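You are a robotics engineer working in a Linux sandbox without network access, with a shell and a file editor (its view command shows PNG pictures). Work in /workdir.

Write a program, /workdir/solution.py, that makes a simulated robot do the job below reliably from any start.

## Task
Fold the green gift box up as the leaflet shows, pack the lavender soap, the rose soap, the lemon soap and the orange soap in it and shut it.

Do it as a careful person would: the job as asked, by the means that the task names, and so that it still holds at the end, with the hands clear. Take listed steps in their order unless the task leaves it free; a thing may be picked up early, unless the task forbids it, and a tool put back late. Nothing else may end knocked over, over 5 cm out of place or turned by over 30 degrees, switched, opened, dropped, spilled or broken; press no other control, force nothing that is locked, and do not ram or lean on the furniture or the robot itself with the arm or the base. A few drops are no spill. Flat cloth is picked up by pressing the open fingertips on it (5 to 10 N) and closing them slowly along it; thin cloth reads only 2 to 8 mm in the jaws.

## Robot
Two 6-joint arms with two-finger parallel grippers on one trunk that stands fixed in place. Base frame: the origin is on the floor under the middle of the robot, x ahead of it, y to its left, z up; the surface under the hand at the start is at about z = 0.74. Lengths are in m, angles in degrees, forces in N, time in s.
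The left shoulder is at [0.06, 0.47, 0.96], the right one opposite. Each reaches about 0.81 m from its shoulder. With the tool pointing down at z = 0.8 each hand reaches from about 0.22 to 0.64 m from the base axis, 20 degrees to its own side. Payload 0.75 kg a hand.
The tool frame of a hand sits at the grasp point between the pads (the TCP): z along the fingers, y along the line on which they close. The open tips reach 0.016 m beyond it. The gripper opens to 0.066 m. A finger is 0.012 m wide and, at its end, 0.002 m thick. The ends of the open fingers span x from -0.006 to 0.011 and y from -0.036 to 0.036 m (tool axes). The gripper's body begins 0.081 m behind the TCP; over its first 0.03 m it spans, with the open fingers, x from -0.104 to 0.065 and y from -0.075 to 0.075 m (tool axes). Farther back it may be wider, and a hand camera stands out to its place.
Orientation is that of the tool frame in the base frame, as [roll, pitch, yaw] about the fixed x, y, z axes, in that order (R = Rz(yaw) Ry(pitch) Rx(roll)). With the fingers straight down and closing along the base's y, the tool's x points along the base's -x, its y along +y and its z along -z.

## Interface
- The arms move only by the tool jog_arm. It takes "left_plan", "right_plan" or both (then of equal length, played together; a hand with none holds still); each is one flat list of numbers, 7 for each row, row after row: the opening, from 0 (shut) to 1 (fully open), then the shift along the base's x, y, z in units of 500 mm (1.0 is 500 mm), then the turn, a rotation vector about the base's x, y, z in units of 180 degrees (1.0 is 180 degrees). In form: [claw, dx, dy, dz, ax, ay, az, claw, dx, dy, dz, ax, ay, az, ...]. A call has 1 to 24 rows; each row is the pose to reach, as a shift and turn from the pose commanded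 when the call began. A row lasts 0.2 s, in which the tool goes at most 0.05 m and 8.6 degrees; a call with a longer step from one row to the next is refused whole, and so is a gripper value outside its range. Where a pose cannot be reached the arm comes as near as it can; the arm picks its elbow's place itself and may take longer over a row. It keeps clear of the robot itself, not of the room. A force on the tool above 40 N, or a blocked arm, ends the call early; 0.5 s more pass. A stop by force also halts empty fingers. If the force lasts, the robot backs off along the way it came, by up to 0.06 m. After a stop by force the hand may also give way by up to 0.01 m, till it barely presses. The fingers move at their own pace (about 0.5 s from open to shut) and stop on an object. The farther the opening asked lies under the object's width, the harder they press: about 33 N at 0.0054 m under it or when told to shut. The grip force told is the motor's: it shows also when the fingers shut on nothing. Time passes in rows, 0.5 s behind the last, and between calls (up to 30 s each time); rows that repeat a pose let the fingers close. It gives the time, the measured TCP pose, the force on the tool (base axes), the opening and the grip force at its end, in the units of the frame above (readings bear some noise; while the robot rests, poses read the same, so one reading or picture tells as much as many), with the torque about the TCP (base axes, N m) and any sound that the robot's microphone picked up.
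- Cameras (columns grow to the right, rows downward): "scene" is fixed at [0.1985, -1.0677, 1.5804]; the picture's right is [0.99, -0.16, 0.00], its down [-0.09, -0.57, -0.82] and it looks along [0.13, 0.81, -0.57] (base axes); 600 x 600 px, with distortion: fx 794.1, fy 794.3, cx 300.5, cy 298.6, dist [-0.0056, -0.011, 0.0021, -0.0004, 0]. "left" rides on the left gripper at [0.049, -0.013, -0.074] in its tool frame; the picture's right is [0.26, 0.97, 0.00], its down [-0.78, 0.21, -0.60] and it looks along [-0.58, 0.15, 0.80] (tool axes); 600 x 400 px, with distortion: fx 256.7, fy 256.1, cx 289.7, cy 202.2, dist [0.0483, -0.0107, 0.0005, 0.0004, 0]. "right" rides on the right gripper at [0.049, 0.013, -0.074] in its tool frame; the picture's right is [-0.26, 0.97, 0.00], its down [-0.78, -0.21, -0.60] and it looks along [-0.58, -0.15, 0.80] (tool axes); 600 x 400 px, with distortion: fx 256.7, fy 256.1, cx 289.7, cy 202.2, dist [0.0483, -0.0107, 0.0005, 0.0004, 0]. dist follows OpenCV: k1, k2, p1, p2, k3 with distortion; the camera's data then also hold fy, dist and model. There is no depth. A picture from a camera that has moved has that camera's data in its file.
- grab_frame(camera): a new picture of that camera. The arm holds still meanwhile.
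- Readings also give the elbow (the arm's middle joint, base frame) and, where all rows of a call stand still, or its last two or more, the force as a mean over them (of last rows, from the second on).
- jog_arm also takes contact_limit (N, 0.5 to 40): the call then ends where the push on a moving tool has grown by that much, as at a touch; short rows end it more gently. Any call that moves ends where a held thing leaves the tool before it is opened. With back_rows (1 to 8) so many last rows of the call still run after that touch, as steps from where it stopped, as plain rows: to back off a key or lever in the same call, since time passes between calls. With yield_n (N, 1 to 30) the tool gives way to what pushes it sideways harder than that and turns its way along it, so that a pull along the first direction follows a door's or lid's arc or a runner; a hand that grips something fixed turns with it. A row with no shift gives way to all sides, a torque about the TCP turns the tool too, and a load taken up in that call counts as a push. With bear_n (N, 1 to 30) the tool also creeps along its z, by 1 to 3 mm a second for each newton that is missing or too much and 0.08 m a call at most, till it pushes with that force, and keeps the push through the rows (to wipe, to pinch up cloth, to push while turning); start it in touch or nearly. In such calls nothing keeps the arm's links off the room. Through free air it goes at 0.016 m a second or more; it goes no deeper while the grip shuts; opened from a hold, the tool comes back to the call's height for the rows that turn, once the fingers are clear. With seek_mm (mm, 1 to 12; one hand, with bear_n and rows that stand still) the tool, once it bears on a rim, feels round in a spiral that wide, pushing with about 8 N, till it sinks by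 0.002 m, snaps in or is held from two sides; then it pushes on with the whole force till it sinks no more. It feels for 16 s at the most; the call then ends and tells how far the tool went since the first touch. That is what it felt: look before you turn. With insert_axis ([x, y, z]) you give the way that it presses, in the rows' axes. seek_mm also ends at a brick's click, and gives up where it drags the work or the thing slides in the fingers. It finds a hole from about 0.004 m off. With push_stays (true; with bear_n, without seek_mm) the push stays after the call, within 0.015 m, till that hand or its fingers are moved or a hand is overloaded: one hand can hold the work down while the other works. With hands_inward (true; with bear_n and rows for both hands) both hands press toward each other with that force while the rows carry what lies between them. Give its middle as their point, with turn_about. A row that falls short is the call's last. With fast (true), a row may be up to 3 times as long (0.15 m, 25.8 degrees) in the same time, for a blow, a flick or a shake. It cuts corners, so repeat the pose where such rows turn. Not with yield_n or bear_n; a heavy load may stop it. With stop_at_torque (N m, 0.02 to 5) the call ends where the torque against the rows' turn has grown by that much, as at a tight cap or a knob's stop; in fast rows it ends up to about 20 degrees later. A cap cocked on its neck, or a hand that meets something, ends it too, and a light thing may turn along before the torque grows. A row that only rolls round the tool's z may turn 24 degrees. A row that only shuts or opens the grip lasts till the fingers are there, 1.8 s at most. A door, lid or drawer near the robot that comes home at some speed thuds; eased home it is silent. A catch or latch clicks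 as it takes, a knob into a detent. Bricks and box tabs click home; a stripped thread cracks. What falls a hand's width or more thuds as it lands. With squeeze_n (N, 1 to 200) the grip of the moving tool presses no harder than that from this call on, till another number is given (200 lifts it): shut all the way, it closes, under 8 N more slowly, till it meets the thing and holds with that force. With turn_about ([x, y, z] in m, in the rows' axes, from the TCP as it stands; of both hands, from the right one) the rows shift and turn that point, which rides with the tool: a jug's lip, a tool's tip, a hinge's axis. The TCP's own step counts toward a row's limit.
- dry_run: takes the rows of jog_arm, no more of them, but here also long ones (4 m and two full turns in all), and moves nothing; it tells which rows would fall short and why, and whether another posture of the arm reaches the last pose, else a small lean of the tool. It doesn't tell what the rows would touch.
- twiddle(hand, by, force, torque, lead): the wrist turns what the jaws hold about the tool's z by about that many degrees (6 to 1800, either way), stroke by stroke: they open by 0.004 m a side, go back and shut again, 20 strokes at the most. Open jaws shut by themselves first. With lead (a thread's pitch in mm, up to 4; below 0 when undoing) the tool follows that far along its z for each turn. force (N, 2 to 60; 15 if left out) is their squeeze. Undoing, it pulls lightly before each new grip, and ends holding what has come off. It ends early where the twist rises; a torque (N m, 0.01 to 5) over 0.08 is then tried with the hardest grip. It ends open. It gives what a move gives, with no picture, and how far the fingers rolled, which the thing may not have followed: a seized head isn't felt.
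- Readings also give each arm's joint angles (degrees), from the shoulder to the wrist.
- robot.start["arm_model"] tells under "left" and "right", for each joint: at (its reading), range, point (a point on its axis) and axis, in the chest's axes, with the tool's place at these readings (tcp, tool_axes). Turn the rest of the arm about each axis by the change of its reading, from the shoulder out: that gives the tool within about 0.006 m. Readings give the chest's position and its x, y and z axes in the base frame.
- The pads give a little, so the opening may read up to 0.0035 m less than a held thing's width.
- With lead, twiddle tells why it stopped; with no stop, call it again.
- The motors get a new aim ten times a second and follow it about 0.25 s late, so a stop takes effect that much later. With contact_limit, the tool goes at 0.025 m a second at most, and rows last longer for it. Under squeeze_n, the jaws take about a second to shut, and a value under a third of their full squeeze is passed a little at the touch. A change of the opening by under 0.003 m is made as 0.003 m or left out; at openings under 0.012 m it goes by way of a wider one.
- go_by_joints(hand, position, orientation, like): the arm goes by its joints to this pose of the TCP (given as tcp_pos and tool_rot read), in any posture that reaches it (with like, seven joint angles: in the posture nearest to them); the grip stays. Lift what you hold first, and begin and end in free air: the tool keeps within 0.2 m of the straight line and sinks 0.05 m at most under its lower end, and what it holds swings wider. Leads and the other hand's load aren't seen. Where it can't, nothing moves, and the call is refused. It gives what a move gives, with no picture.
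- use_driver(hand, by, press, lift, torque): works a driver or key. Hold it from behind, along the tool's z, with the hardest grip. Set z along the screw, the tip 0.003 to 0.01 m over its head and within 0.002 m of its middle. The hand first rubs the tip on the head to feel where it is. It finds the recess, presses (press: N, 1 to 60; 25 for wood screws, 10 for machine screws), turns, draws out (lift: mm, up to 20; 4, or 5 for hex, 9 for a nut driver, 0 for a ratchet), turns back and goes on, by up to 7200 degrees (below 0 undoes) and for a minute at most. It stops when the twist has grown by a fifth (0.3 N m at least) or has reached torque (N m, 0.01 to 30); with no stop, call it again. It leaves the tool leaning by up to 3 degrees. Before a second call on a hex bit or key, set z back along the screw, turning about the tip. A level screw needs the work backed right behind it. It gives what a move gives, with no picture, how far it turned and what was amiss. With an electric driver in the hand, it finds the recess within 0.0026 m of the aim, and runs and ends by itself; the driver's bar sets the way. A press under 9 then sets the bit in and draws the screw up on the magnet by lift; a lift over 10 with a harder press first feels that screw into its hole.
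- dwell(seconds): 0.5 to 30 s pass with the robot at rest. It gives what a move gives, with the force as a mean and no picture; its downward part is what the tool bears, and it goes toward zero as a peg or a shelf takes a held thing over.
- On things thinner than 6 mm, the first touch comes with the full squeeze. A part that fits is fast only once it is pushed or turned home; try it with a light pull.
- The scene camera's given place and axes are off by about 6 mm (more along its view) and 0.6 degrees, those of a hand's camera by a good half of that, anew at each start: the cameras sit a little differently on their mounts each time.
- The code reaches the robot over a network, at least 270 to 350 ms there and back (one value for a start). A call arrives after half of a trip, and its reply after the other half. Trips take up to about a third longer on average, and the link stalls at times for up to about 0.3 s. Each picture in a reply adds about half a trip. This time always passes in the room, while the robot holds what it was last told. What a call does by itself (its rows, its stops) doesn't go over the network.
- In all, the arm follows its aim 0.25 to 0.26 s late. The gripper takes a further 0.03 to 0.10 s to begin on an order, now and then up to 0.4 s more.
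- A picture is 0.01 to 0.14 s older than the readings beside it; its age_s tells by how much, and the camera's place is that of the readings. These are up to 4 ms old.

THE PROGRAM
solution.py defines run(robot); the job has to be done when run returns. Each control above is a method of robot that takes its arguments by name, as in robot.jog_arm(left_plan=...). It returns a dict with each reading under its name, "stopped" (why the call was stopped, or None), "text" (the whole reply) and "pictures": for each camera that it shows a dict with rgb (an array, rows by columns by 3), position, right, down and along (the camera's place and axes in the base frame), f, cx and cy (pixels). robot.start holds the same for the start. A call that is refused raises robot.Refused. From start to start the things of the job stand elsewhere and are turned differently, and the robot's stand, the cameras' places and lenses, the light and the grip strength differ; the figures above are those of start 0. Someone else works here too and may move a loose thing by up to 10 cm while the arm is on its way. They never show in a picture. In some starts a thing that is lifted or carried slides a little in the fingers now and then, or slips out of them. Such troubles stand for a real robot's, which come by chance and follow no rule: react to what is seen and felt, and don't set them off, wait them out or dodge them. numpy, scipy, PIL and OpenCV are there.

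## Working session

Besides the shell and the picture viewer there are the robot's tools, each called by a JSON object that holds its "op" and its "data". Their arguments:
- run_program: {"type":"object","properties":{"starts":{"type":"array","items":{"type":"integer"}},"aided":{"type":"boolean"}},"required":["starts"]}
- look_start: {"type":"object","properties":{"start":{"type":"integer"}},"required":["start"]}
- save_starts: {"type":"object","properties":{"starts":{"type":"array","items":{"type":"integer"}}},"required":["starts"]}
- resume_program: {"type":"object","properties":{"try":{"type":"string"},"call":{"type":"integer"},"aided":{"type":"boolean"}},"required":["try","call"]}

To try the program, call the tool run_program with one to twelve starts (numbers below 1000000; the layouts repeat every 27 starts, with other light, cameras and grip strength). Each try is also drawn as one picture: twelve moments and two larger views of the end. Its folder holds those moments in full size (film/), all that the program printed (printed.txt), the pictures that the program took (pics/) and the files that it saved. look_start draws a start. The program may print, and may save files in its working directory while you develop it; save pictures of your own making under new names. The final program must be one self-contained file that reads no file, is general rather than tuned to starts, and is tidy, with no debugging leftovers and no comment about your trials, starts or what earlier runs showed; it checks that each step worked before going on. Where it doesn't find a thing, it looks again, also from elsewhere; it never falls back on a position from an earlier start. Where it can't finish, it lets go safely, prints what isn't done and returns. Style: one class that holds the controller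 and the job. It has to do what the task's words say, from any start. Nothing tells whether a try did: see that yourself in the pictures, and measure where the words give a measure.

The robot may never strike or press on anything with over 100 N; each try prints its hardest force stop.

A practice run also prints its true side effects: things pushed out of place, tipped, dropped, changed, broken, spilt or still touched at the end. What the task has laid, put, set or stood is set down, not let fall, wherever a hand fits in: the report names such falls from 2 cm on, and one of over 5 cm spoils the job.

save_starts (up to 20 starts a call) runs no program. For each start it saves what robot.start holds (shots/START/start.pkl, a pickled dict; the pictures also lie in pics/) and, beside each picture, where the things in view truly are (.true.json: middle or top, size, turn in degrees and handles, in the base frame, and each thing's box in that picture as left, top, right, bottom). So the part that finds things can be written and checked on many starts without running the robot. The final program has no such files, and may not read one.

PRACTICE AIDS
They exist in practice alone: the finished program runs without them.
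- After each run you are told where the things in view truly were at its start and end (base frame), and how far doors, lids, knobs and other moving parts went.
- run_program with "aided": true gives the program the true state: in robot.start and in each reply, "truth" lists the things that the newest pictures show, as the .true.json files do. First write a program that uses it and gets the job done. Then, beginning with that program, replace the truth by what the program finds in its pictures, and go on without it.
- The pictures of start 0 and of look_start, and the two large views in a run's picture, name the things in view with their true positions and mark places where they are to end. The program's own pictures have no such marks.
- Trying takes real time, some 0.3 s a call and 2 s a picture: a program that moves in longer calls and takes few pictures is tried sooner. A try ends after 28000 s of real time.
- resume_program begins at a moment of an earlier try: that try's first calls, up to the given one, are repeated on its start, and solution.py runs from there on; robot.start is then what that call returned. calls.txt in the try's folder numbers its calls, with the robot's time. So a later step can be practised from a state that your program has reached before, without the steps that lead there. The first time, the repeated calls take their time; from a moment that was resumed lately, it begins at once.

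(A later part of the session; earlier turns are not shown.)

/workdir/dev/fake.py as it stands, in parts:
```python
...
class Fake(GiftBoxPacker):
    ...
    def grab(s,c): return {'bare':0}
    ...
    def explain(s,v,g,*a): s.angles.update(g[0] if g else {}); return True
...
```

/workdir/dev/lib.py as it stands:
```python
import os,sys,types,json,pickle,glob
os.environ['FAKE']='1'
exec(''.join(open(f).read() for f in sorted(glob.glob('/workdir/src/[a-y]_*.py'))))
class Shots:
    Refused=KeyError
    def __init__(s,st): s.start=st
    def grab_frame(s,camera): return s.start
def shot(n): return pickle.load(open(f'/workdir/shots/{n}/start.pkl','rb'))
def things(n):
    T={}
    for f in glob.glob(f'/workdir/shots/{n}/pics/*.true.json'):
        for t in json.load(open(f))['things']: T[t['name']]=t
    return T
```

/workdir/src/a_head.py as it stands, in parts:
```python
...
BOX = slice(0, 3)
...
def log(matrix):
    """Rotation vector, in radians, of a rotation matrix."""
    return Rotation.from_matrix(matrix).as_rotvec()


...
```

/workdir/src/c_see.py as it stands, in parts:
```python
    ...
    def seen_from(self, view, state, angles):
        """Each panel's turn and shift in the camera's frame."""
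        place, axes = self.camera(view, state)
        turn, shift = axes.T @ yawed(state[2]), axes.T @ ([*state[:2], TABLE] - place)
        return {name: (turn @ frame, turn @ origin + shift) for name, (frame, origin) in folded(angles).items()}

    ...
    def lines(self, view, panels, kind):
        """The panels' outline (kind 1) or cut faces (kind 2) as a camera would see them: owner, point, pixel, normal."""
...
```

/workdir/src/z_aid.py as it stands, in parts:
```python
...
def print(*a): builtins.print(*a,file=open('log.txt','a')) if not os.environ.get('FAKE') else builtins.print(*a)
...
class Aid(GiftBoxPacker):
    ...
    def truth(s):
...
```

{"op": "run_program", "data": {"starts": [19,5,14,26,13,24], "aided": true}}

```text
start 19: the program ran to its end; ended at 221 s after 140 calls; force stops 0; side effects: none; picture: runs/054_start19/film.png
truly, at the start (base frame, m): green gift box middle [0.345, 0.166, 0.741], turned -2.0 degrees; lavender soap middle [0.536, 0.134, 0.749], turned -84.0 degrees; green gift box inside top [0.345, 0.168, 0.743], turned -2.0 degrees; rose soap middle [0.415, -0.177, 0.749], turned -42.0 degrees; lemon soap middle [0.563, -0.061, 0.749], turned -87.0 degrees; orange soap middle [0.537, -0.212, 0.749], turned -148.0 degrees; green gift box left side middle [0.234, 0.17, 0.741], turned to -0.0 degrees (shut 90.0, open 0.0); green gift box back wall middle [0.349, 0.267, 0.741], turned to -0.0 degrees (shut 90.0, open 0.0); green gift box front wall middle [0.341, 0.065, 0.741], turned to -0.0 degrees (shut 90.0, open 0.0); green gift box left back ear middle [0.238, 0.27, 0.741], turned to 0.0 degrees (shut 90.0, open 0.0); green gift box wall top middle [0.34, 0.038, 0.741], turned to -0.0 degrees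 (shut 90.0, open 0.0); green gift box left front ear middle [0.23, 0.068, 0.741], turned to -0.0 degrees (shut 90.0, open 0.0); green gift box right side middle [0.455, 0.162, 0.741], turned to 0.0 degrees (shut 90.0, open 0.0); green gift box inner wall middle [0.339, 0.011, 0.741], turned to 0.0 degrees (shut 90.0, open 0.0); green gift box right back ear middle [0.459, 0.262, 0.741], turned to 0.0 degrees (shut 90.0, open 0.0); green gift box right front ear middle [0.451, 0.059, 0.741], turned to -0.0 degrees (shut 90.0, open 0.0)
truly, at the end (base frame, m): green gift box middle [0.345, 0.166, 0.741], turned -2.0 degrees; lavender soap middle [0.536, 0.134, 0.749], turned -84.0 degrees; green gift box inside top [0.345, 0.168, 0.743], turned -2.0 degrees; rose soap middle [0.384, -0.348, 0.749], turned 7.0 degrees; lemon soap middle [0.573, 0.014, 0.749], turned -86.0 degrees; orange soap middle [0.301, -0.347, 0.749], turned -173.0 degrees; green gift box back wall middle [0.349, 0.267, 0.741], turned to -0.0 degrees (shut 90.0, open 0.0); green gift box left side middle [0.234, 0.17, 0.741], turned to -0.0 degrees (shut 90.0, open 0.0); green gift box left back ear middle [0.238, 0.27, 0.741], turned to 0.0 degrees (shut 90.0, open 0.0); green gift box right side middle [0.455, 0.162, 0.741], turned to 0.0 degrees (shut 90.0, open 0.0); green gift box front wall middle [0.341, 0.065, 0.741], turned to -0.0 degrees (shut 90.0, open 0.0); green gift box right back ear middle [0.459, 0.262, 0.741], turned to 0.0 degrees (shut 90.0, open 0.0); green gift box lid middle [0.352, 0.362, 0.741], turned to 0.0 degrees (shut 90.0, open 0.0); green gift box wall top middle [0.34, 0.038, 0.741], turned to -0.0 degrees (shut 90.0, open 0.0); green gift box left front ear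 middle [0.23, 0.068, 0.741], turned to -0.0 degrees (shut 90.0, open 0.0); green gift box left lid wing middle [0.252, 0.369, 0.741], turned to 0.0 degrees (shut 90.0, open 0.0)
truly, parts that move: green gift box left side turns from 90 (shut) to 0 (open) degrees: -0 at the start, -0 to -0 on the way, -0 at the end; green gift box back wall turns from 90 (shut) to 0 (open) degrees: -0 at the start, -0 to -0 on the way, -0 at the end; green gift box front wall turns from 90 (shut) to 0 (open) degrees: -0 at the start, -0 to -0 on the way, -0 at the end; green gift box left back ear turns from 90 (shut) to 0 (open) degrees: 0 at the start, 0 to 0 on the way, 0 at the end; green gift box wall top turns from 90 (shut) to 0 (open) degrees: -0 at the start, -0 to -0 on the way, -0 at the end; green gift box left front ear turns from 90 (shut) to 0 (open) degrees: -0 at the start, -0 to -0 on the way, -0 at the end; green gift box right side turns from 90 (shut) to 0 (open) degrees: 0 at the start, 0 to 0 on the way, 0 at the end; green gift box inner wall turns from 90 (shut) to 0 (open) degrees: 0 at the start, 0 to 0 on the way, 0 at the end

start 5: the program ran to its end; ended at 316 s after 160 calls; force stops 0; side effects: none; picture: runs/054_start5/film.png
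truly, at the start (base frame, m): green gift box middle [0.38, 0.206, 0.741], turned -3.0 degrees; lavender soap middle [0.336, -0.124, 0.749], turned 105.0 degrees; green gift box inside top [0.38, 0.207, 0.743], turned -3.0 degrees; rose soap middle [0.503, -0.165, 0.749], turned -127.0 degrees; lemon soap middle [0.514, 0.031, 0.749], turned 11.0 degrees; orange soap middle [0.521, -0.043, 0.749], turned 28.0 degrees; green gift box inner wall middle [0.372, 0.051, 0.741], turned to 0.0 degrees (shut 90.0, open 0.0); green gift box wall top middle [0.373, 0.078, 0.741], turned to -0.0 degrees (shut 90.0, open 0.0); green gift box left side middle [0.269, 0.211, 0.741], turned to 0.0 degrees (shut 90.0, open 0.0); green gift box left front ear middle [0.264, 0.109, 0.741], turned to -0.0 degrees (shut 90.0, open 0.0); green gift box front wall middle [0.375, 0.105, 0.741], turned to -0.0 degrees (shut 90.0, open 0.0); green gift box left back ear middle [0.275, 0.311, 0.741], turned to 0.0 degrees (shut 90.0, open 0.0); green gift box back wall middle [0.385, 0.306, 0.741], turned to -0.0 degrees (shut 90.0, open 0.0); green gift box right front ear middle [0.485, 0.098, 0.741], turned to -0.0 degrees (shut 90.0, open 0.0); green gift box right side middle [0.49, 0.2, 0.741], turned to 0.0 degrees (shut 90.0, open 0.0); green gift box right back ear middle [0.495, 0.3, 0.741], turned to 0.0 degrees (shut 90.0, open 0.0)
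truly, at the end (base frame, m): green gift box middle [0.382, 0.01, 0.742], turned 9.0 degrees; lavender soap middle [0.368, -0.344, 0.749], turned -173.0 degrees; green gift box inside top [0.382, 0.011, 0.743], turned 9.0 degrees; rose soap middle [0.302, -0.345, 0.749], turned -174.0 degrees; lemon soap middle [0.526, -0.348, 0.749], turned 5.0 degrees; orange soap middle [0.447, -0.346, 0.749], turned 5.0 degrees; green gift box lid middle [0.353, 0.204, 0.742], turned to 0.0 degrees (shut 90.0, open 0.0); green gift box left front ear middle [0.308, -0.105, 0.765], turned to -1.3 degrees (shut 90.0, open 0.0); green gift box left lid wing middle [0.253, 0.191, 0.742], turned to 0.0 degrees (shut 90.0, open 0.0); green gift box left back ear middle [0.277, 0.095, 0.765], turned to -1.4 degrees (shut 90.0, open 0.0); green gift box lid flap middle [0.339, 0.294, 0.742], turned to 0.1 degrees (shut 90.0, open 0.0); green gift box back wall middle [0.367, 0.109, 0.742], turned to -0.0 degrees (shut 90.0, open 0.0); green gift box inner wall middle [0.406, -0.144, 0.742], turned to 0.1 degrees (shut 90.0, open 0.0); green gift box right back ear middle [0.458, 0.122, 0.765], turned to -1.2 degrees (shut 90.0, open 0.0); green gift box right lid wing middle [0.451, 0.222, 0.742], turned to 0.0 degrees (shut 90.0, open 0.0); green gift box wall top middle [0.402, -0.117, 0.742], turned to -0.1 degrees (shut 90.0, open 0.0)
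truly, parts that move: green gift box inner wall turns from 90 (shut) to 0 (open) degrees: 0 at the start, 0 to 0.1 on the way, 0.1 at the end; green gift box wall top turns from 90 (shut) to 0 (open) degrees: -0 at the start, -0.1 to -0 on the way, -0.1 at the end; green gift box left side turns from 90 (shut) to 0 (open) degrees: 0 at the start, 0 to 135 on the way, 80 at the end; green gift box left front ear turns from 90 (shut) to 0 (open) degrees: -0 at the start, -1.4 to -0 on the way, -1.3 at the end; green gift box front wall turns from 90 (shut) to 0 (open) degrees: -0 at the start, -0 to 0.2 on the way, 0 at the end; green gift box left back ear turns from 90 (shut) to 0 (open) degrees: 0 at the start, -1.4 to 0.1 on the way, -1.4 at the end; green gift box back wall turns from 90 (shut) to 0 (open) degrees: -0 at the start, -0 to -0 on the way, -0 at the end; green gift box right front ear turns from 90 (shut) to 0 (open) degrees: -0 at the start, -1.6 to -0 on the way, -1.2 at the end

start 14: the program ran to its end; ended at 326 s after 164 calls; force stops 0; side effects: none; picture: runs/054_start14/film.png
truly, at the start (base frame, m): green gift box middle [0.313, 0.241, 0.741], turned 29.0 degrees; lavender soap middle [0.488, -0.031, 0.749], turned -99.0 degrees; green gift box inside top [0.312, 0.243, 0.743], turned 29.0 degrees; rose soap middle [0.288, -0.115, 0.749], turned 97.0 degrees; lemon soap middle [0.39, -0.048, 0.749], turned -96.0 degrees; orange soap middle [0.47, -0.187, 0.749], turned 144.0 degrees; green gift box front wall middle [0.362, 0.153, 0.741], turned to -0.0 degrees (shut 90.0, open 0.0); green gift box wall top middle [0.375, 0.129, 0.741], turned to -0.0 degrees (shut 90.0, open 0.0); green gift box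 inner wall middle [0.388, 0.106, 0.741], turned to 0.0 degrees (shut 90.0, open 0.0); green gift box right front ear middle [0.459, 0.205, 0.741], turned to -0.0 degrees (shut 90.0, open 0.0); green gift box right side middle [0.41, 0.295, 0.741], turned to 0.0 degrees (shut 90.0, open 0.0); green gift box left front ear middle [0.266, 0.098, 0.741], turned to -0.0 degrees (shut 90.0, open 0.0); green gift box left side middle [0.216, 0.188, 0.741], turned to 0.0 degrees (shut 90.0, open 0.0); green gift box back wall middle [0.264, 0.329, 0.741], turned to -0.0 degrees (shut 90.0, open 0.0); green gift box right back ear middle [0.361, 0.382, 0.741], turned to 0.0 degrees (shut 90.0, open 0.0); green gift box left back ear middle [0.168, 0.275, 0.741], turned to 0.0 degrees (shut 90.0, open 0.0)
truly, at the end (base frame, m): green gift box middle [0.379, 0.003, 0.742], turned 10.0 degrees; lavender soap middle [0.557, -0.349, 0.749], turned 175.0 degrees; green gift box inside top [0.379, 0.005, 0.743], turned 10.0 degrees; rose soap middle [0.392, -0.35, 0.749], turned 175.0 degrees; lemon soap middle [0.473, -0.35, 0.749], turned 174.0 degrees; orange soap middle [0.286, -0.353, 0.749], turned 174.0 degrees; green gift box lid middle [0.344, 0.196, 0.741], turned to -0.0 degrees (shut 90.0, open 0.0); green gift box left front ear middle [0.308, -0.114, 0.765], turned to -1.0 degrees (shut 90.0, open 0.0); green gift box left lid wing middle [0.245, 0.181, 0.742], turned to 0.1 degrees (shut 90.0, open 0.0); green gift box lid flap middle [0.328, 0.286, 0.742], turned to 0.3 degrees (shut 90.0, open 0.0); green gift box left back ear middle [0.272, 0.086, 0.765], turned to -1.1 degrees (shut 90.0, open 0.0); green gift box back wall middle [0.361, 0.102, 0.742],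 turned to -0.0 degrees (shut 90.0, open 0.0); green gift box inner wall middle [0.407, -0.149, 0.742], turned to 0.1 degrees (shut 90.0, open 0.0); green gift box right back ear middle [0.451, 0.118, 0.765], turned to -1.2 degrees (shut 90.0, open 0.0); green gift box right lid wing middle [0.442, 0.217, 0.742], turned to 0.1 degrees (shut 90.0, open 0.0); green gift box wall top middle [0.402, -0.123, 0.742], turned to -0.1 degrees (shut 90.0, open 0.0)
truly, parts that move: green gift box front wall turns from 90 (shut) to 0 (open) degrees: -0 at the start, -0 to 0.1 on the way, 0 at the end; green gift box wall top turns from 90 (shut) to 0 (open) degrees: -0 at the start, -0.1 to -0 on the way, -0.1 at the end; green gift box inner wall turns from 90 (shut) to 0 (open) degrees: 0 at the start, 0 to 0.1 on the way, 0.1 at the end; green gift box right front ear turns from 90 (shut) to 0 (open) degrees: -0 at the start, -2.3 to -0 on the way, -1.1 at the end; green gift box right side turns from 90 (shut) to 0 (open) degrees: 0 at the start, 0 to 135.5 on the way, 80 at the end; green gift box left front ear turns from 90 (shut) to 0 (open) degrees: -0 at the start, -3.5 to -0 on the way, -1 at the end; green gift box left side turns from 90 (shut) to 0 (open) degrees: 0 at the start, 0 to 136.2 on the way, 80.8 at the end; green gift box back wall turns from 90 (shut) to 0 (open) degrees: -0 at the start, -0 to -0 on the way, -0 at the end

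start 26: the program ran to its end; ended at 334 s after 173 calls; force stops 1, the hardest at 44 N; side effects: none; picture: runs/054_start26/film.png
truly, at the start (base frame, m): green gift box middle [0.277, 0.118, 0.741], turned -23.0 degrees; lavender soap middle [0.579, -0.106, 0.749], turned -163.0 degrees; green gift box inside top [0.278, 0.119, 0.743], turned -23.0 degrees; rose soap middle [0.371, -0.191, 0.749], turned 23.0 degrees; lemon soap middle [0.365, -0.102, 0.749], turned 25.0 degrees; orange soap middle [0.281, -0.127, 0.749], turned -74.0 degrees; green gift box right back ear middle [0.418, 0.167, 0.741], turned to 0.0 degrees (shut 90.0, open 0.0); green gift box right side middle [0.379, 0.074, 0.741], turned to 0.0 degrees (shut 90.0, open 0.0); green gift box back wall middle [0.317, 0.211, 0.741], turned to -0.0 degrees (shut 90.0, open 0.0); green gift box right lid wing middle [0.448, 0.262, 0.741], turned to 0.0 degrees (shut 90.0, open 0.0); green gift box lid middle [0.354, 0.298, 0.741], turned to 0.0 degrees (shut 90.0, open 0.0); green gift box right front ear middle [0.339, -0.02, 0.741], turned to -0.0 degrees (shut 90.0, open 0.0); leaflet middle [0.648, 0.253, 0.873], turned -84.0 degrees; green gift box front wall middle [0.238, 0.025, 0.741], turned to -0.0 degrees (shut 90.0, open 0.0); green gift box left back ear middle [0.215, 0.253, 0.741], turned to 0.0 degrees (shut 90.0, open 0.0); green gift box wall top middle [0.227, 0.0, 0.741], turned to -0.0 degrees (shut 90.0, open 0.0)
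truly, at the end (base frame, m): green gift box middle [0.389, 0.01, 0.742], turned 11.0 degrees; lavender soap middle [0.461, -0.355, 0.749], turned -180.0 degrees; green gift box inside top [0.388, 0.011, 0.743], turned 11.0 degrees; rose soap middle [0.3, -0.356, 0.749], turned 0.0 degrees; lemon soap middle [0.541, -0.355, 0.749], turned 0.0 degrees; orange soap middle [0.382, -0.356, 0.749], turned 0.0 degrees; green gift box lid middle [0.352, 0.203, 0.741], turned to 0.0 degrees (shut 90.0, open 0.0); green gift box left front ear middle [0.317, -0.108, 0.765], turned to 0.0 degrees (shut 90.0, open 0.0); green gift box left back ear middle [0.28, 0.091, 0.765], turned to 0.1 degrees (shut 90.0, open 0.0); green gift box left lid wing middle [0.253, 0.187, 0.742], turned to 0.1 degrees (shut 90.0, open 0.0); green gift box lid flap middle [0.336, 0.292, 0.742], turned to 0.2 degrees (shut 90.0, open 0.0); green gift box back wall middle [0.37, 0.109, 0.742], turned to -0.0 degrees (shut 90.0, open 0.0); green gift box inner wall middle [0.417, -0.143, 0.742], turned to 0.1 degrees (shut 90.0, open 0.0); green gift box right back ear middle [0.46, 0.125, 0.765], turned to -1.3 degrees (shut 90.0, open 0.0); green gift box right lid wing middle [0.451, 0.224, 0.742], turned to 0.1 degrees (shut 90.0, open 0.0); green gift box wall top middle [0.412, -0.116, 0.742], turned to -0.1 degrees (shut 90.0, open 0.0)
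truly, parts that move: green gift box right back ear turns from 90 (shut) to 0 (open) degrees: 0 at the start, -2 to 0 on the way, -1.3 at the end; green gift box right side turns from 90 (shut) to 0 (open) degrees: 0 at the start, 0 to 135.4 on the way, 80 at the end; green gift box back wall turns from 90 (shut) to 0 (open) degrees: -0 at the start, -0 to -0 on the way, -0 at the end; green gift box right lid wing turns from 90 (shut) to 0 (open) degrees: 0 at the start, 0 to 0.1 on the way, 0.1 at the end; green gift box lid turns from 90 (shut) to 0 (open) degrees: 0 at the start, 0 to 0 on the way, 0 at the end; green gift box right front ear turns from 90 (shut) to 0 (open) degrees: -0 at the start, -2 to -0 on the way, -1.2 at the end; green gift box front wall turns from 90 (shut) to 0 (open) degrees: -0 at the start, -0 to 0.3 on the way, 0 at the end; green gift box left back ear turns from 90 (shut) to 0 (open) degrees: 0 at the start, 0 to 0.1 on the way, 0.1 at the end

start 13: the program ran to its end; ended at 564 s after 279 calls; force stops 2, the hardest at 40 N; side effects: none; picture: runs/054_start13/film.png
truly, at the start (base frame, m): green gift box middle [0.327, 0.121, 0.741], turned 9.0 degrees; lavender soap middle [0.442, -0.195, 0.749], turned -93.0 degrees; green gift box inside top [0.326, 0.123, 0.743], turned 9.0 degrees; rose soap middle [0.434, -0.124, 0.749], turned 5.0 degrees; lemon soap middle [0.342, -0.164, 0.749], turned 74.0 degrees; orange soap middle [0.606, -0.077, 0.749], turned 145.0 degrees; green gift box right side middle [0.436, 0.138, 0.741], turned to 0.0 degrees (shut 90.0, open 0.0); green gift box right back ear middle [0.42, 0.237, 0.741], turned to 0.0 degrees (shut 90.0, open 0.0); green gift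 box back wall middle [0.311, 0.22, 0.741], turned to -0.0 degrees (shut 90.0, open 0.0); green gift box right front ear middle [0.452, 0.037, 0.741], turned to -0.0 degrees (shut 90.0, open 0.0); green gift box front wall middle [0.342, 0.021, 0.741], turned to -0.0 degrees (shut 90.0, open 0.0); green gift box wall top middle [0.346, -0.006, 0.741], turned to -0.0 degrees (shut 90.0, open 0.0); green gift box left side middle [0.217, 0.104, 0.741], turned to 0.0 degrees (shut 90.0, open 0.0); green gift box inner wall middle [0.351, -0.032, 0.741], turned to 0.0 degrees (shut 90.0, open 0.0); green gift box left back ear middle [0.202, 0.203, 0.741], turned to 0.0 degrees (shut 90.0, open 0.0); green gift box right lid wing middle [0.395, 0.333, 0.741], turned to 0.0 degrees (shut 90.0, open 0.0)
truly, at the end (base frame, m): green gift box middle [0.384, 0.003, 0.742], turned 10.0 degrees; lavender soap middle [0.303, -0.354, 0.749], turned -179.0 degrees; green gift box inside top [0.383, 0.004, 0.743], turned 10.0 degrees; rose soap middle [0.464, -0.356, 0.749], turned 2.0 degrees; lemon soap middle [0.382, -0.356, 0.749], turned 1.0 degrees; orange soap middle [0.545, -0.358, 0.749], turned -179.0 degrees; green gift box lid middle [0.35, 0.196, 0.742], turned to -0.0 degrees (shut 90.0, open 0.0); green gift box left lid wing middle [0.251, 0.182, 0.742], turned to 0.1 degrees (shut 90.0, open 0.0); green gift box lid flap middle [0.335, 0.286, 0.742], turned to 0.0 degrees (shut 90.0, open 0.0); green gift box left front ear middle [0.31, -0.114, 0.765], turned to -7.3 degrees (shut 90.0, open 0.0); green gift box left back ear middle [0.276, 0.086, 0.765], turned to -7.3 degrees (shut 90.0, open 0.0); green gift box inner wall middle [0.41, -0.15, 0.742],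 turned to 0.0 degrees (shut 90.0, open 0.0); green gift box back wall middle [0.367, 0.102, 0.742], turned to -0.0 degrees (shut 90.0, open 0.0); green gift box right lid wing middle [0.449, 0.216, 0.742], turned to 0.1 degrees (shut 90.0, open 0.0); green gift box wall top middle [0.405, -0.124, 0.742], turned to -0.0 degrees (shut 90.0, open 0.0); green gift box right back ear middle [0.461, 0.118, 0.764], turned to 0.1 degrees (shut 90.0, open 0.0)
truly, parts that move: green gift box right side turns from 90 (shut) to 0 (open) degrees: 0 at the start, 0 to 114.9 on the way, 66.9 at the end; green gift box right back ear turns from 90 (shut) to 0 (open) degrees: 0 at the start, 0 to 0.2 on the way, 0.1 at the end; green gift box back wall turns from 90 (shut) to 0 (open) degrees: -0 at the start, -0 to -0 on the way, -0 at the end; green gift box right front ear turns from 90 (shut) to 0 (open) degrees: -0 at the start, -0 to 0.2 on the way, 0.2 at the end; green gift box front wall turns from 90 (shut) to 0 (open) degrees: -0 at the start, -0 to 0.2 on the way, 0 at the end; green gift box wall top turns from 90 (shut) to 0 (open) degrees: -0 at the start, -0.1 to -0 on the way, -0 at the end; green gift box left side turns from 90 (shut) to 0 (open) degrees: 0 at the start, 0 to 142.8 on the way, 84.9 at the end; green gift box inner wall turns from 90 (shut) to 0 (open) degrees: 0 at the start, 0 to 0.1 on the way, 0 at the end

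start 24: the program ran to its end; ended at 371 s after 174 calls; force stops 0; side effects: none; picture: runs/054_start24/film.png
truly, at the start (base frame, m): green gift box middle [0.361, 0.116, 0.741], turned 0.0 degrees; lavender soap middle [0.313, -0.154, 0.749], turned -79.0 degrees; green gift box inside top [0.361, 0.117, 0.743], turned 0.0 degrees; rose soap middle [0.366, -0.28, 0.749], turned -150.0 degrees; lemon soap middle [0.471, -0.175, 0.749], turned 2.0 degrees; orange soap middle [0.49, -0.354, 0.749], turned 103.0 degrees; green gift box front wall middle [0.361, 0.015, 0.741], turned to -0.0 degrees (shut 90.0, open 0.0); green gift box wall top middle [0.361, -0.012, 0.741], turned to -0.0 degrees (shut 90.0, open 0.0); green gift box inner wall middle [0.361, -0.039, 0.741], turned to 0.0 degrees (shut 90.0, open 0.0); green gift box left front ear middle [0.25, 0.013, 0.741], turned to -0.0 degrees (shut 90.0, open 0.0); green gift box right front ear middle [0.471, 0.014, 0.741], turned to -0.0 degrees (shut 90.0, open 0.0); green gift box left side middle [0.25, 0.116, 0.741], turned to 0.0 degrees (shut 90.0, open 0.0); green gift box right side middle [0.471, 0.116, 0.741], turned to 0.0 degrees (shut 90.0, open 0.0); green gift box back wall middle [0.36, 0.217, 0.741], turned to -0.0 degrees (shut 90.0, open 0.0); green gift box left back ear middle [0.25, 0.216, 0.741], turned to 0.0 degrees (shut 90.0, open 0.0); leaflet middle [0.633, 0.138, 0.873], turned -87.0 degrees
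truly, at the end (base frame, m): green gift box middle [0.386, 0.007, 0.742], turned 7.0 degrees; lavender soap middle [0.58, -0.351, 0.749], turned 0.0 degrees; green gift box inside top [0.385, 0.009, 0.743], turned 7.0 degrees; rose soap middle [0.29, -0.352, 0.749], turned 178.0 degrees; lemon soap middle [0.373, -0.349, 0.749], turned 0.0 degrees; orange soap middle [0.49, -0.354, 0.749], turned 103.0 degrees; green gift box lid middle [0.36, 0.202, 0.741], turned to -0.0 degrees (shut 90.0, open 0.0); green gift box left back ear middle [0.281, 0.095, 0.765], turned to -8.4 degrees (shut 90.0, open 0.0); green gift box left front ear middle [0.307, -0.106, 0.765], turned to -8.4 degrees (shut 90.0, open 0.0); green gift box left lid wing middle [0.26, 0.192, 0.742], turned to 0.1 degrees (shut 90.0, open 0.0); green gift box lid flap middle [0.348, 0.292, 0.742], turned to 0.0 degrees (shut 90.0, open 0.0); green gift box inner wall middle [0.406, -0.146, 0.742], turned to 0.1 degrees (shut 90.0, open 0.0); green gift box back wall middle [0.372, 0.107, 0.742], turned to -0.0 degrees (shut 90.0, open 0.0); green gift box wall top middle [0.402, -0.12, 0.742], turned to -0.1 degrees (shut 90.0, open 0.0); green gift box right back ear middle [0.466, 0.119, 0.764], turned to 0.1 degrees (shut 90.0, open 0.0); green gift box right lid wing middle [0.459, 0.218, 0.742], turned to 0.1 degrees (shut 90.0, open 0.0)
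truly, parts that move: green gift box front wall turns from 90 (shut) to 0 (open) degrees: -0 at the start, -0 to 0.1 on the way, 0 at the end; green gift box wall top turns from 90 (shut) to 0 (open) degrees: -0 at the start, -0.1 to -0 on the way, -0.1 at the end; green gift box inner wall turns from 90 (shut) to 0 (open) degrees: 0 at the start, 0 to 0.1 on the way, 0.1 at the end; green gift box left front ear turns from 90 (shut) to 0 (open) degrees: -0 at the start, -20.4 to 0.1 on the way, -8.4 at the end; green gift box right front ear turns from 90 (shut) to 0 (open) degrees: -0 at the start, -0 to -0 on the way, 0 at the end; green gift box left side turns from 90 (shut) to 0 (open) degrees: 0 at the start, 0 to 143.4 on the way, 85.3 at the end; green gift box right side turns from 90 (shut) to 0 (open) degrees: 0 at the start, 0 to 123.8 on the way, 72.3 at the end; green gift box back wall turns from 90 (shut) to 0 (open) degrees: -0 at the start, -0 to 0.1 on the way, -0 at the end
```

```bash
cd /workdir; cat > dev/s.sh <<'E'
# s.sh RUN [pattern] [cols]: key lines of all starts
cd /workdir; for d in runs/$1*; do echo "#### $d"; grep -E "${2:-^(BAD|Trying|RECOVER|FAILED|While|Looking|ALL|Traceback|== saved|.*Error|.*HEARD)}" $d/log.txt | cut -c1-${3:-170}; done
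E
sh dev/s.sh 054; cut -c1-150 runs/054_start19/log.txt
```

```text
#### runs/054_start13
== saved 1 t 14.7 real 19
BAD 2 lr 331,143,7 err 4,22,-2 mis .07  
Trying to fold the right side up: the right side does not come off the table
RECOVER t 203.3 853:fold_side|840:pry
== saved 2 t 381.9 real 474
Trying to fold the left side up: stopped in row 2 (left hand): the force on the tool passed its limit at 40 N (the readings are from after the stop); the commanded pose i
RECOVER t 406.0 853:fold_side|829:pry|264:go|258:move
Trying to fold the left side up: stopped in row 5 (left hand): the force on the tool passed its limit at 40 N (the readings are from after the stop); the commanded pose i
RECOVER t 463.6 853:fold_side|821:pry|258:move|308:play
== saved 3 t 563.8 real 695
ALL DONE
#### runs/054_start14
== saved 1 t 13.8 real 17
Trying to fold the right side up: the orange soap is not between the fingers
RECOVER t 27.0 846:fold_side|675:bring|775:clear_room|751:pick_up
== saved 2 t 248.4 real 278
== saved 3 t 326.0 real 382
ALL DONE
#### runs/054_start19
BAD 1 lr 332,190,32 err -13,24,34 mis .21  
BAD 2 lr 332,224,32 err -13,58,35 mis .31  
== saved 1 t 15.9 real 20
Trying to fold the right side up: the left hand does not reach [567. -58. 775.]
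RECOVER t 89.0 846:fold_side|675:bring|772:clear_room|739:approach
Trying to fold the right side up: the left hand does not reach [567. -58. 775.]
RECOVER t 116.0 846:fold_side|675:bring|772:clear_room|739:approach
Trying to fold the right side up: the left hand does not reach [566. -57. 775.]
RECOVER t 142.7 846:fold_side|675:bring|772:clear_room|739:approach
Trying to fold the right side up: the lemon soap cannot be got at
RECOVER t 204.5 846:fold_side|675:bring|772:clear_room|742:approach
FAILED fold the right side up
#### runs/054_start24
== saved 1 t 10.8 real 12
Trying to fold the right side up: stopped in row 3 (right hand): the held thing left the tool; the commanded pose is now the measured one
RECOVER t 56.3 846:fold_side|675:bring|775:clear_room|753:pick_up
While letting go: the soap has slipped out
== saved 2 t 231.6 real 273
== saved 3 t 370.6 real 455
ALL DONE
#### runs/054_start26
== saved 1 t 9.7 real 13
Trying to fold the right side up: stopped in row 9 (right hand): the force on the tool passed its limit at 44 N (the readings are from after the stop); the commanded pose
RECOVER t 121.5 846:fold_side|683:bring|666:slide|258:move
== saved 2 t 240.1 real 280
== saved 3 t 334.2 real 400
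ALL DONE
#### runs/054_start5
== saved 1 t 14.0 real 18
== saved 2 t 239.2 real 278
== saved 3 t 316.1 real 381
ALL DONE
== 0 find the box and the soaps
BAD 1 lr 332,190,32 err -13,24,34 mis .21  
   soaps lav 561,124,-78(25,-10,6) ros 409,-179,-48(-6,-2,-6) lem 566,-78,87(3,-17,-6) ora 524,-227,27(-13,-15,-5)
BAD 2 lr 332,224,32 err -13,58,35 mis .31  
LOOK 3 lr 332,161,1 err -13,-5,3 mis .02  
   soaps lav 528,141,-81(-8,7,3) ros 424,-162,-47(9,15,-5) lem 567,-55,-82(4,6,5) ora 524,-227,27(-13,-15,-5)
== saved 1 t 15.9 real 20
== 1 fold the right side up
   soap ora 536,-210,26(-1,2,-6)
   soap ora 534,-209,26(-3,3,-6)
   ('soap',39.6) R 203,-367,4 lag -1,0,-2 d 12,6,-3  
   soap ros 410,-176,-47(-5,1,-5)
   ('soap',39.3) R 79,-342,4 lag 1,-3,-2 d 13,6,-3  
   soap lem 563,-61,87(0,0,-6)
   soap lem unseen true 572,18,749,-85,0
LOOK 4 lr 341,162,1 err -4,-4,4 mis .05  
   soaps lav 536,141,-80(0,7,4) ros 365,-338,3(-19,10,-4) lem 580,26,-82(8,8,3) ora 281,-332,2(-20,15,-5)
   soap lem 573,13,-82(1,-5,3)
Trying to fold the right side up: the left hand does not reach [567. -58. 775.]
RECOVER t 89.0 846:fold_side|675:bring|772:clear_room|739:approach
LOOK 5 lr 340,163,2 err -5,-3,4 mis .06/.06/.05  
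   soaps lav 535,143,-80(-1,9,4) ros 365,-338,3(-19,10,-4) lem 580,25,-81(8,9,5) ora 281,-331,2(-20,16,-5)
   soap lem 573,12,-82(1,-4,4)
Trying to fold the right side up: the left hand does not reach [567. -58. 775.]
RECOVER t 116.0 846:fold_side|675:bring|772:clear_room|739:approach
LOOK 6 lr 340,162,2 err -5,-3,4 mis .06/.06/.05  
   soaps lav 535,143,-80(-1,9,4) ros 364,-338,2(-20,10,-5) lem 580,26,-82(8,10,4) ora 280,-331,2(-21,16,-5)
   soap lem 572,14,-82(0,-2,4)
Trying to fold the right side up: the left hand does not reach [566. -57. 775.]
RECOVER t 142.7 846:fold_side|675:bring|772:clear_room|739:approach
LOOK 7 lr 340,163,2 err -5,-3,4 mis .06/.06/.05  
   soaps lav 535,144,-80(-1,10,4) ros 364,-339,3(-20,9,-4) lem 602,20,86(29,6,-8) ora 280,-331,2(-21,16,-5)
   soap lem 574,12,-81(1,-2,5)
   soap lem unseen true 573,14,749,-86,0
LOOK 8 lr 340,163,2 err -5,-3,4 mis .05  
   soaps lav 535,144,-80(-1,10,4) ros 362,-339,1(-22,9,-6) lem 601,18,86(28,4,-8) ora 280,-331,2(-21,16,-5)
   soap lem 575,12,-82(2,-2,4)
   soap lem unseen true 573,14,749,-86,0
LOOK 9 lr 340,163,2 err -4,-3,5 mis .05  
   soaps lav 536,145,-80(0,11,4) ros 360,-340,2(-24,8,-5) lem 600,15,85(27,1,-9) ora 280,-331,2(-21,16,-5)
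   soap lem 576,13,-81(3,-1,5)
   soap lem unseen true 573,14,749,-86,0
LOOK 10 lr 343,164,3 err -2,-1,6 mis .05  
   soaps lav 539,150,-78(3,16,6) ros 356,-342,1(-28,6,-6) lem 599,9,85(26,-5,-9) ora 280,-331,2(-21,16,-5)
   soap lem 579,16,-81(6,2,5)
Trying to fold the right side up: the lemon soap cannot be got at
RECOVER t 204.5 846:fold_side|675:bring|772:clear_room|742:approach
LOOK 11 lr 344,165,3 err -1,-1,6 mis .05/.05/.05  
   soaps lav 540,151,-79(4,17,5) ros 355,-341,1(-29,7,-6) lem 598,8,85(25,-6,-9) ora 280,-331,2(-21,16,-5)
FAILED fold the right side up
```

```bash
cd /workdir; cat > dev/ov.py <<'E'
"""overlay of saved looks: python3 dev/ov.py RUN_startN/n ... (red: truth with fitted offsets, yellow: fit, cyan: edges)"""
exec(open('/workdir/dev/lib.py').read())
from PIL import Image
np.set_printoptions(precision=1,suppress=True,linewidth=200)
class S(GiftBoxPacker):
    def note(s,misfits=None,fits=None,**k):
        if misfits: s.mis,s.fits=misfits,fits
    def joints(s,h): return s.q
def load(a):
    r,st,n=a.split('/'); d=pickle.load(open(f'/workdir/runs/{r}_start{st}/v{int(n):03d}.pkl','rb'))
    s=S.__new__(S); s.chain,s.white=d['chain'],d['white']; s.state,s.doubt,s.angles,s.locked=[x.copy() for x in d['pre']]; V=[]
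    for c,p,q in d['views']:
        p={**p,'rgb':cv2.imdecode(p['rgb'],1)}; s.q=q; s.robot=Shots({'pictures':{c:p}}); V.append(s.grab(c))
    return s,d,V
def draw(s,v,state,ang,truth):
    p=v['picture']; im=np.clip(p['rgb']*(220/np.percentile(p['rgb'],95)),0,255).astype(np.uint8)
    K=np.array([[p['f'],0,p['cx']],[0,p['fy'],p['cy']],[0,0,1]]); tr=state.copy(); tr[BOX]=truth[0]
    for px,col in ((s.lines(v,s.seen_from(v,tr,truth[1]),1)[2],(255,0,0)),(s.lines(v,s.seen_from(v,state,ang),1)[2],(255,255,0)),(v['cuts'],(255,0,255)),(v['edges'],(0,255,255))):
        if len(px):
            for x,y in cv2.projectPoints(np.c_[px/p['f'],np.ones(len(px))],np.zeros(3),np.zeros(3),K,np.array(p['dist'],float))[0][:,0]:
                if abs(x)<2e3 and abs(y)<2e3: cv2.circle(im,(int(round(x)),int(round(y))),1,col,-1)
    return im
if __name__=='__main__':
  T=[]
  for a in sys.argv[1:]:
    s,d,V=load(a); s.explain(V,*d['args']); st,_,an=s.fits[int(np.argmin(s.mis))]
    print(a,st[BOX]-d['truth'][0],np.round(s.mis,2).tolist(),st[3:15],' '.join(f"{k}={v:.0f}/{d['truth'][1].get(k,0):.0f}" for k,v in an.items() if abs(v)>3 and k not in s.locked))
    T+=[draw(s,v,st,an,d['truth']) for v in V]
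  T+=[0*T[0]]*(len(T)%2 if len(T)>1 else 0)
  Image.fromarray(np.vstack([np.hstack(T[i:i+2]) for i in range(0,len(T),2)])).save('/workdir/dev/v.png')
E
python3 dev/ov.py 054/19/1 054/19/3 054/13/2; for n in 14 24; do head -14 runs/054_start$n/log.txt | cut -c1-160; done
```

```text
054/19/1 [-12.6  24.1  34.4] [0.21] [-0.1  0.7  0.6 -0.8  0.9  0.1  0.4  0.  -0.2  2.1 -0.6 -0.4] 
054/19/3 [-12.6  -5.1   3.4] [0.02] [-0.1 -0.   0.1 -0.   2.6 -0.1  0.   0.   0.   0.   0.   0. ] 
054/13/2 [ 4.2 22.2 -1.9] [0.07] [-0.5 -0.7 -0.3  1.1 -0.4  0.5  0.2 -0.   0.1  0.6  1.3 -0.1] 
== 0 find the box and the soaps
LOOK 1 lr 313,236,26 err 0,-5,-3 mis .03  
   soaps lav 505,-27,86(17,4,5) ros 308,-126,-79(20,-11,4) lem unseen true 390,-48,749,-96,0 ora 498,-185,-31(28,2,5)
   soaps lav 491,-59,85(3,-28,4) ros 279,-121,-85(-9,-6,-2) lem 398,-83,88(8,-35,4) ora 475,-191,-34(5,-4,2)
== saved 1 t 13.8 real 17
== 1 fold the right side up
   soap ora 482,-190,-32(12,-3,4)
   ('soap',0.0) R -61,-461,4 lag -1,-2,-2 d 3,4,2  
Trying to fold the right side up: the orange soap is not between the fingers
RECOVER t 27.0 846:fold_side|675:bring|775:clear_room|751:pick_up
LOOK 2 lr 313,235,26 err 0,-6,-2 mis .03/.03/.02  
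   soaps lav 505,-26,85(17,5,4) ros 307,-126,-79(19,-11,4) lem 398,-83,88(8,-35,4) ora 496,-281,-34(35,0,3)
   soap ora 472,-288,-33(11,-7,4)
   soap ora 472,-286,-33(11,-5,4)
== 0 find the box and the soaps
LOOK 1 lr 364,118,1 err 3,2,1 mis .02  
   soaps lav 319,-153,-79(6,1,0) ros 374,-278,30(8,2,0) lem 478,-173,3(7,2,1) ora 479,-343,-78(-11,11,-1)
== saved 1 t 10.8 real 12
== 1 fold the right side up
   soap ros 375,-278,30(9,2,0)
   ('soap',39.3) R 15,-399,5 lag 2,-5,-1 d -3,-2,-1  
   soap lem 482,-176,2(11,-1,0)
   ('soap',39.3) R 119,-293,7 lag -1,-1,1 d -3,-2,-1  
   soap lav 322,-158,-79(9,-4,0)
   ('soap',39.3) R -37,-275,5 lag 2,-1,-1 d -3,-2,-1  
Trying to fold the right side up: stopped in row 3 (right hand): the held thing left the tool; the commanded pose is now the measured one
RECOVER t 56.3 846:fold_side|675:bring|775:clear_room|753:pick_up
While letting go: the soap has slipped out
```

View /workdir/dev/v.png

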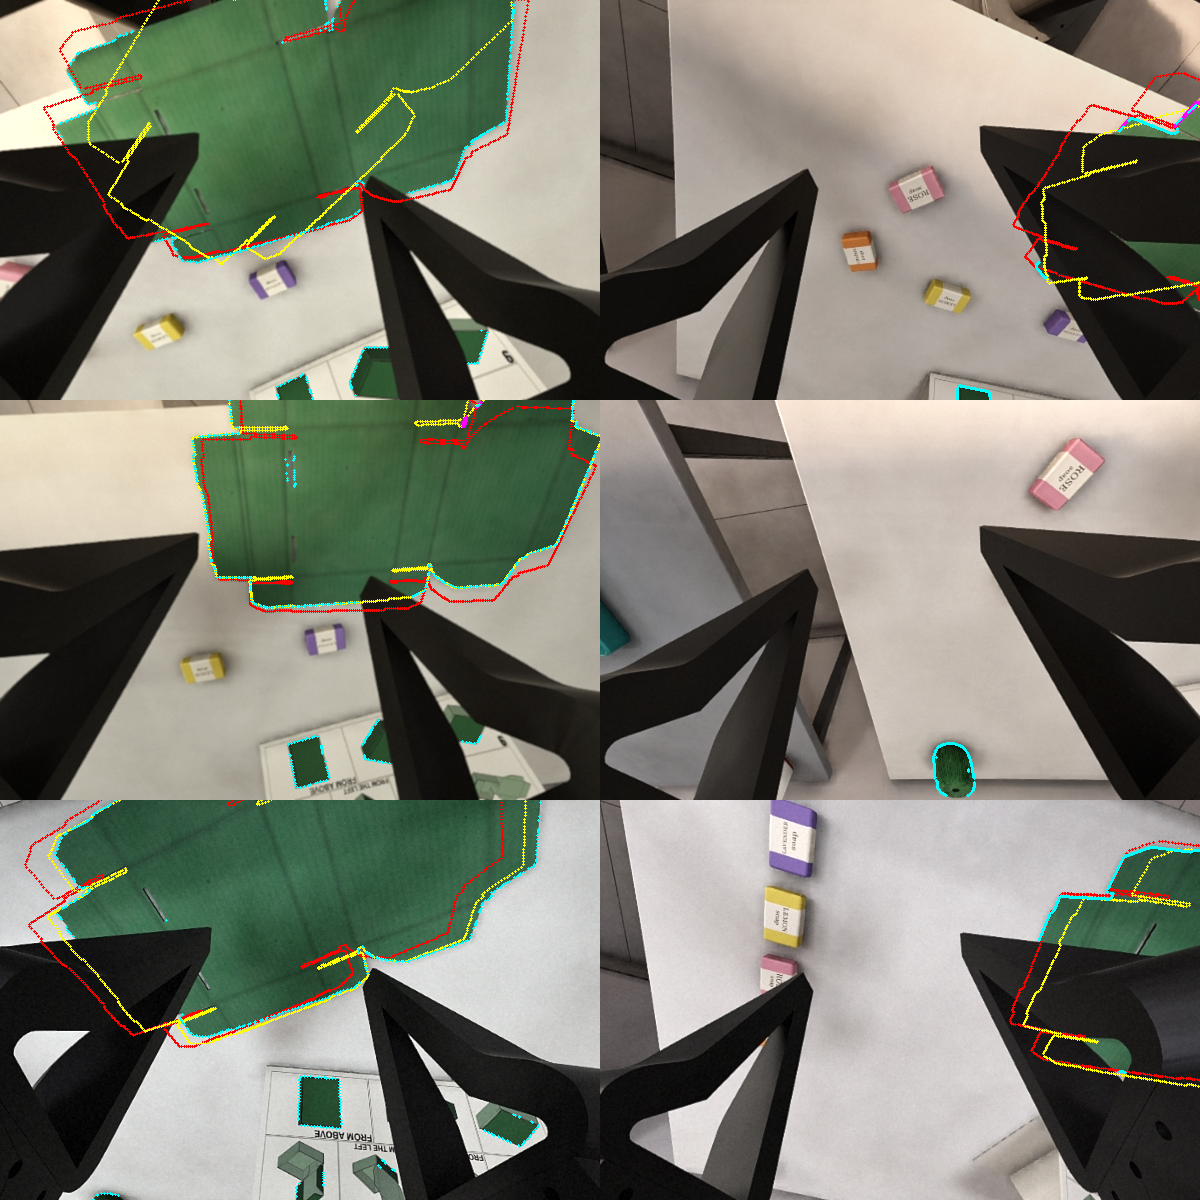

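```bash
cd /workdir; sed -n 28,50p runs/054_start19/calls.txt | tr '\n' ';'; ls runs/054_start19/film runs/054_start19/pics | head -40 | tr '\n' ' '; echo; sed -n '12,200p' runs/054_start13/log.txt | grep -v soap | cut -c1-110 | awk '{printf "%s%s", $0, (/^   [0-9]/ ? " |" : "\n")}' | sed 's/  */ /g; s/lag //g' | cut -c1-700
```

```text
28 44.8 s jog_arm;29 46.9 s jog_arm;30 48.3 s jog_arm;31 50.9 s jog_arm;32 52.6 s jog_arm;33 53.9 s jog_arm;34 55.9 s jog_arm;35 58.6 s jog_arm;36 59.0 s grab_frame;37 61.9 s jog_arm;38 63.5 s jog_arm;39 64.9 s jog_arm;40 67.9 s jog_arm;41 69.3 s jog_arm;42 71.2 s jog_arm;43 74.1 s jog_arm;44 74.5 s grab_frame;45 78.0 s jog_arm;46 78.4 s grab_frame;47 78.9 s grab_frame;48 79.9 s grab_frame;49 82.7 s jog_arm;50 83.0 s grab_frame;runs/054_start19/film: 00_0s.png 01_14s.png 02_37s.png 03_59s.png 04_78s.png 05_89s.png 06_116s.png 07_131s.png 08_152s.png 09_173s.png 10_202s.png 11_221s.png  runs/054_start19/pics: 000_left.json 000_left.png 000_right.json 000_right.png 000_scene.json 000_scene.png 004_left.json 004_left.png 005_right.json 005_right.png 007_scene.json 007_scene.png 009_left.json 009_left.png 010_right.json 010_right.png 011_scene.json 011_scene.png 014_right.json 014_right.png 017_right.json 017_right.png 031_right.json 031_right.png 044_right.json 
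BAD 2 lr 331,143,7 err 4,22,-2 mis .07 
LOOK 3 lr 330,154,6 err 4,33,-2 mis .07 
 slid L 10,61,3 5,5,0 d 10,-158,-3 
LOOK 4 lr 362,22,4 err 11,24,0 mis .05 
LOOK 5 l 359,19,1 err 8,21,-2 mis .03 
 preload L 44,1 -4,4,2 d -15,-22,4 
 4 L 28,2 -16,1,0 d -13,-22,4 |LOOK 6 l 355,17,3 err 9,21,-2 mis .03 
 preload L 46,1 -2,4,1 d -12,-20,3 
 4 L 42,5 -3,5,2 d -17,-20,4 rs=7 | 8 L 40,1 -4,5,-6 d -19,-21,4 rs=0 | 12 L 38,8 -6,5,-2 d -19,-21,5 rs=10 | 16 L 38,5 -4,7,-10 d -20,-20,5 rs=6 | 19 L 36,9 -7,8,-9 d -21,-21,6 rs=12 |LOOK 7 l 347,12,7 err 9,19,-2 mis .03 
 preload L 49,1 1,5,1 d -12,-17,2 rs=0 
 4 L 40,2 -4,7,-1 d -19,-15,3 rs=3 | 8 L 40,4 -4,7,-2 d -19,-15,3 rs=5 | 12 L 39,7 -4,7,-3 d -19,-15,3 rs=9 | 16 L 39,11 -4,6,-4 d -19,-15,3 rs=12 | 19 L 38,7 -4,7,-11 d -21,-15,3 rs=8 | 23 L 35,12 -7,8,-10 d -22,-15,4 rs=14 |LOOK 8 l 341,10,9 err 10,18,-2 mis .03 
 preload L 55,1 6,6,1 d -13,-15,2 rs=0 
 4 L 42,0 -3,6,-3 d -22,-14,2 | 8 L 41,0 -3,6,-7 d -22,-14,2 | 12 L 40,0 -4,6,-11 d -23,-14,2 | 16 L 40,0 -4,7,-14 d -23,-13,2 | 19 L 38,0 -6,9,-18 d -23,-13,2 |Trying to fold the right side up: the right side does not come off the table
RECOVER t 203.3 853:fold_side|840:pry
LOOK 9 lr 343,11,11 err 13,14,0 mis .03/.03/.03 rs=69/0 
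 slid L 16,38,4 -5,-1,0 d -6,2,0 
LOOK 10 lr 351,26,11 err 13,13,0 mis .03 rs=68/0 
 under L 47,3 9,0,4 d -12,-6,0 
 up L -6,21 0,-2,-1 d -14,-6,1 
 arc L -29,7 1,0,-1 d -14,-6,1 
LOOK 11 l 348,25,10 err 10,9,-2 mis .04/.04/.02 
LOOK 12 lr 351,26,12 err 13,11,0 mis .03 
 slid L 15,171,4 -6,-3,0 d -9,-11,-3 
LOOK 13 lr 356,25,9 err 12,11,0 mis .03 
LOOK 14 l 356,26,8 err 11,9,-2 mis .02 
 preload L 48,2 -1,3,2 d -12,-7,2 
 4 L 40,5 -5,4,2 d -20,-7,3 rs=5 | 8 L 40,2 -4,5,-5 d -20,-7,3 rs=1 | 12 L 38,9 -6,6,-1 d -20,-7,3 rs=11 | 16 L 38,9 -4,6,-6 d -21,-7,4 | 19 L 37,13 -5,6,-6 d -21,-7,4 rs=14 | 23 L 37,12 -4,6,-10 d -21,-7,4 | 27 L 35,19 -6,6,-7 d -22,-7,4 rs=20 | 31 L 34,20 -5,7,-10 d -22,-7,4 | 35 L 33,21 -5,7,-13 d -22,-7,4 rs=24 | under L 41,2 4,-2,4 d -22,-7,4 rs=8 
 up L 4,23 10,3,1 d -22,-7,4 rs=59 
 arc L -15,19 14,1,11 d -23,-7,5 rs=115 
LOOK 15 l 348,23,10 err 12,8,-2 mis .03/.03/.25 rs=69/68 
LOOK 16 lr 350,24,12 err 13,9,0 mis .03 rs=74/68 
== saved 2 t 381.9 real 474
== 2 fold the left side up
LOOK 17 r 388,10,15 err -3,7,0 mis .01 rs=73/67 
 preload R 45,0 3,3,1 d 10,-3,0 rs=67 
Trying to fold the left side up: stopped in row 2 (left hand): the force on the tool passed its limit at 40 N 
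RECOVER t 406.0 853:fold_side|829:pry|264:go|258:move
LOOK 18 lr 403,6,15 err 8,4,-1 mis .09/.04/.03 rs=74/67 
 slid L 9,165,3 -2,-2,0 d -19,16,-5 
LOOK 19 lr 388,21,10 err 8,3,-1 mis .03 rs=74/67 
LOOK 20 r 393,18,11 err -2,6,0 mis .01 rs=74/67 
Trying to fold the left side up: stopped in row 5 (left hand): the force on the tool passed its limit at 40 N 
RECOVER t 463.6 853:fold_side|821:pry|258:move|308:play
LOOK 21 lr 398,8,10 err 7,0,-1 mis .06/.03/.03 ls=-3/0 rs=73/67 
LOOK 22 r 398,18,11 err 0,0,0 mis .02 rs=73/67 
 preload R 49,1 0,4,1 d 5,2,0 
 4 R 45,5 0,4,2 d 9,3,0 ls=7 | 8 R 45,7 0,4,0 d 9,3,0 ls=9 | 12 R 44,11 0,4,0 d 9,3,0 ls=14 | 16 R 43,15 0,4,-1 d 9,3,0 ls=18 | 19 R 42,18 -1,4,-1 d 9,3,0 ls=22 | 23 R 40,23 0,4,-1 d 9,3,0 ls=28 | under R 44,0 -6,4,2 d 9,2,0 ls=9 
 up R 5,19 -11,7,-3 d 22,4,0 ls=53 
 arc R -26,17 -3,6,9 d 23,3,1 lbe=-5 ls=138 lfe=-5 
LOOK 23 r 416,30,11 err -2,4,-1 mis .02/.02/.22 ls=84/85 lfe=0/-7 lbe=0/-7 rs=73/67 
LOOK 24 lr 389,1,9 err 5,-2,-1 mis .04 ls=83/85 lfe=0/-7 lbe=0/-7 rs=72/67 
== saved 3 t 563.8 real 695
ALL DONE
```

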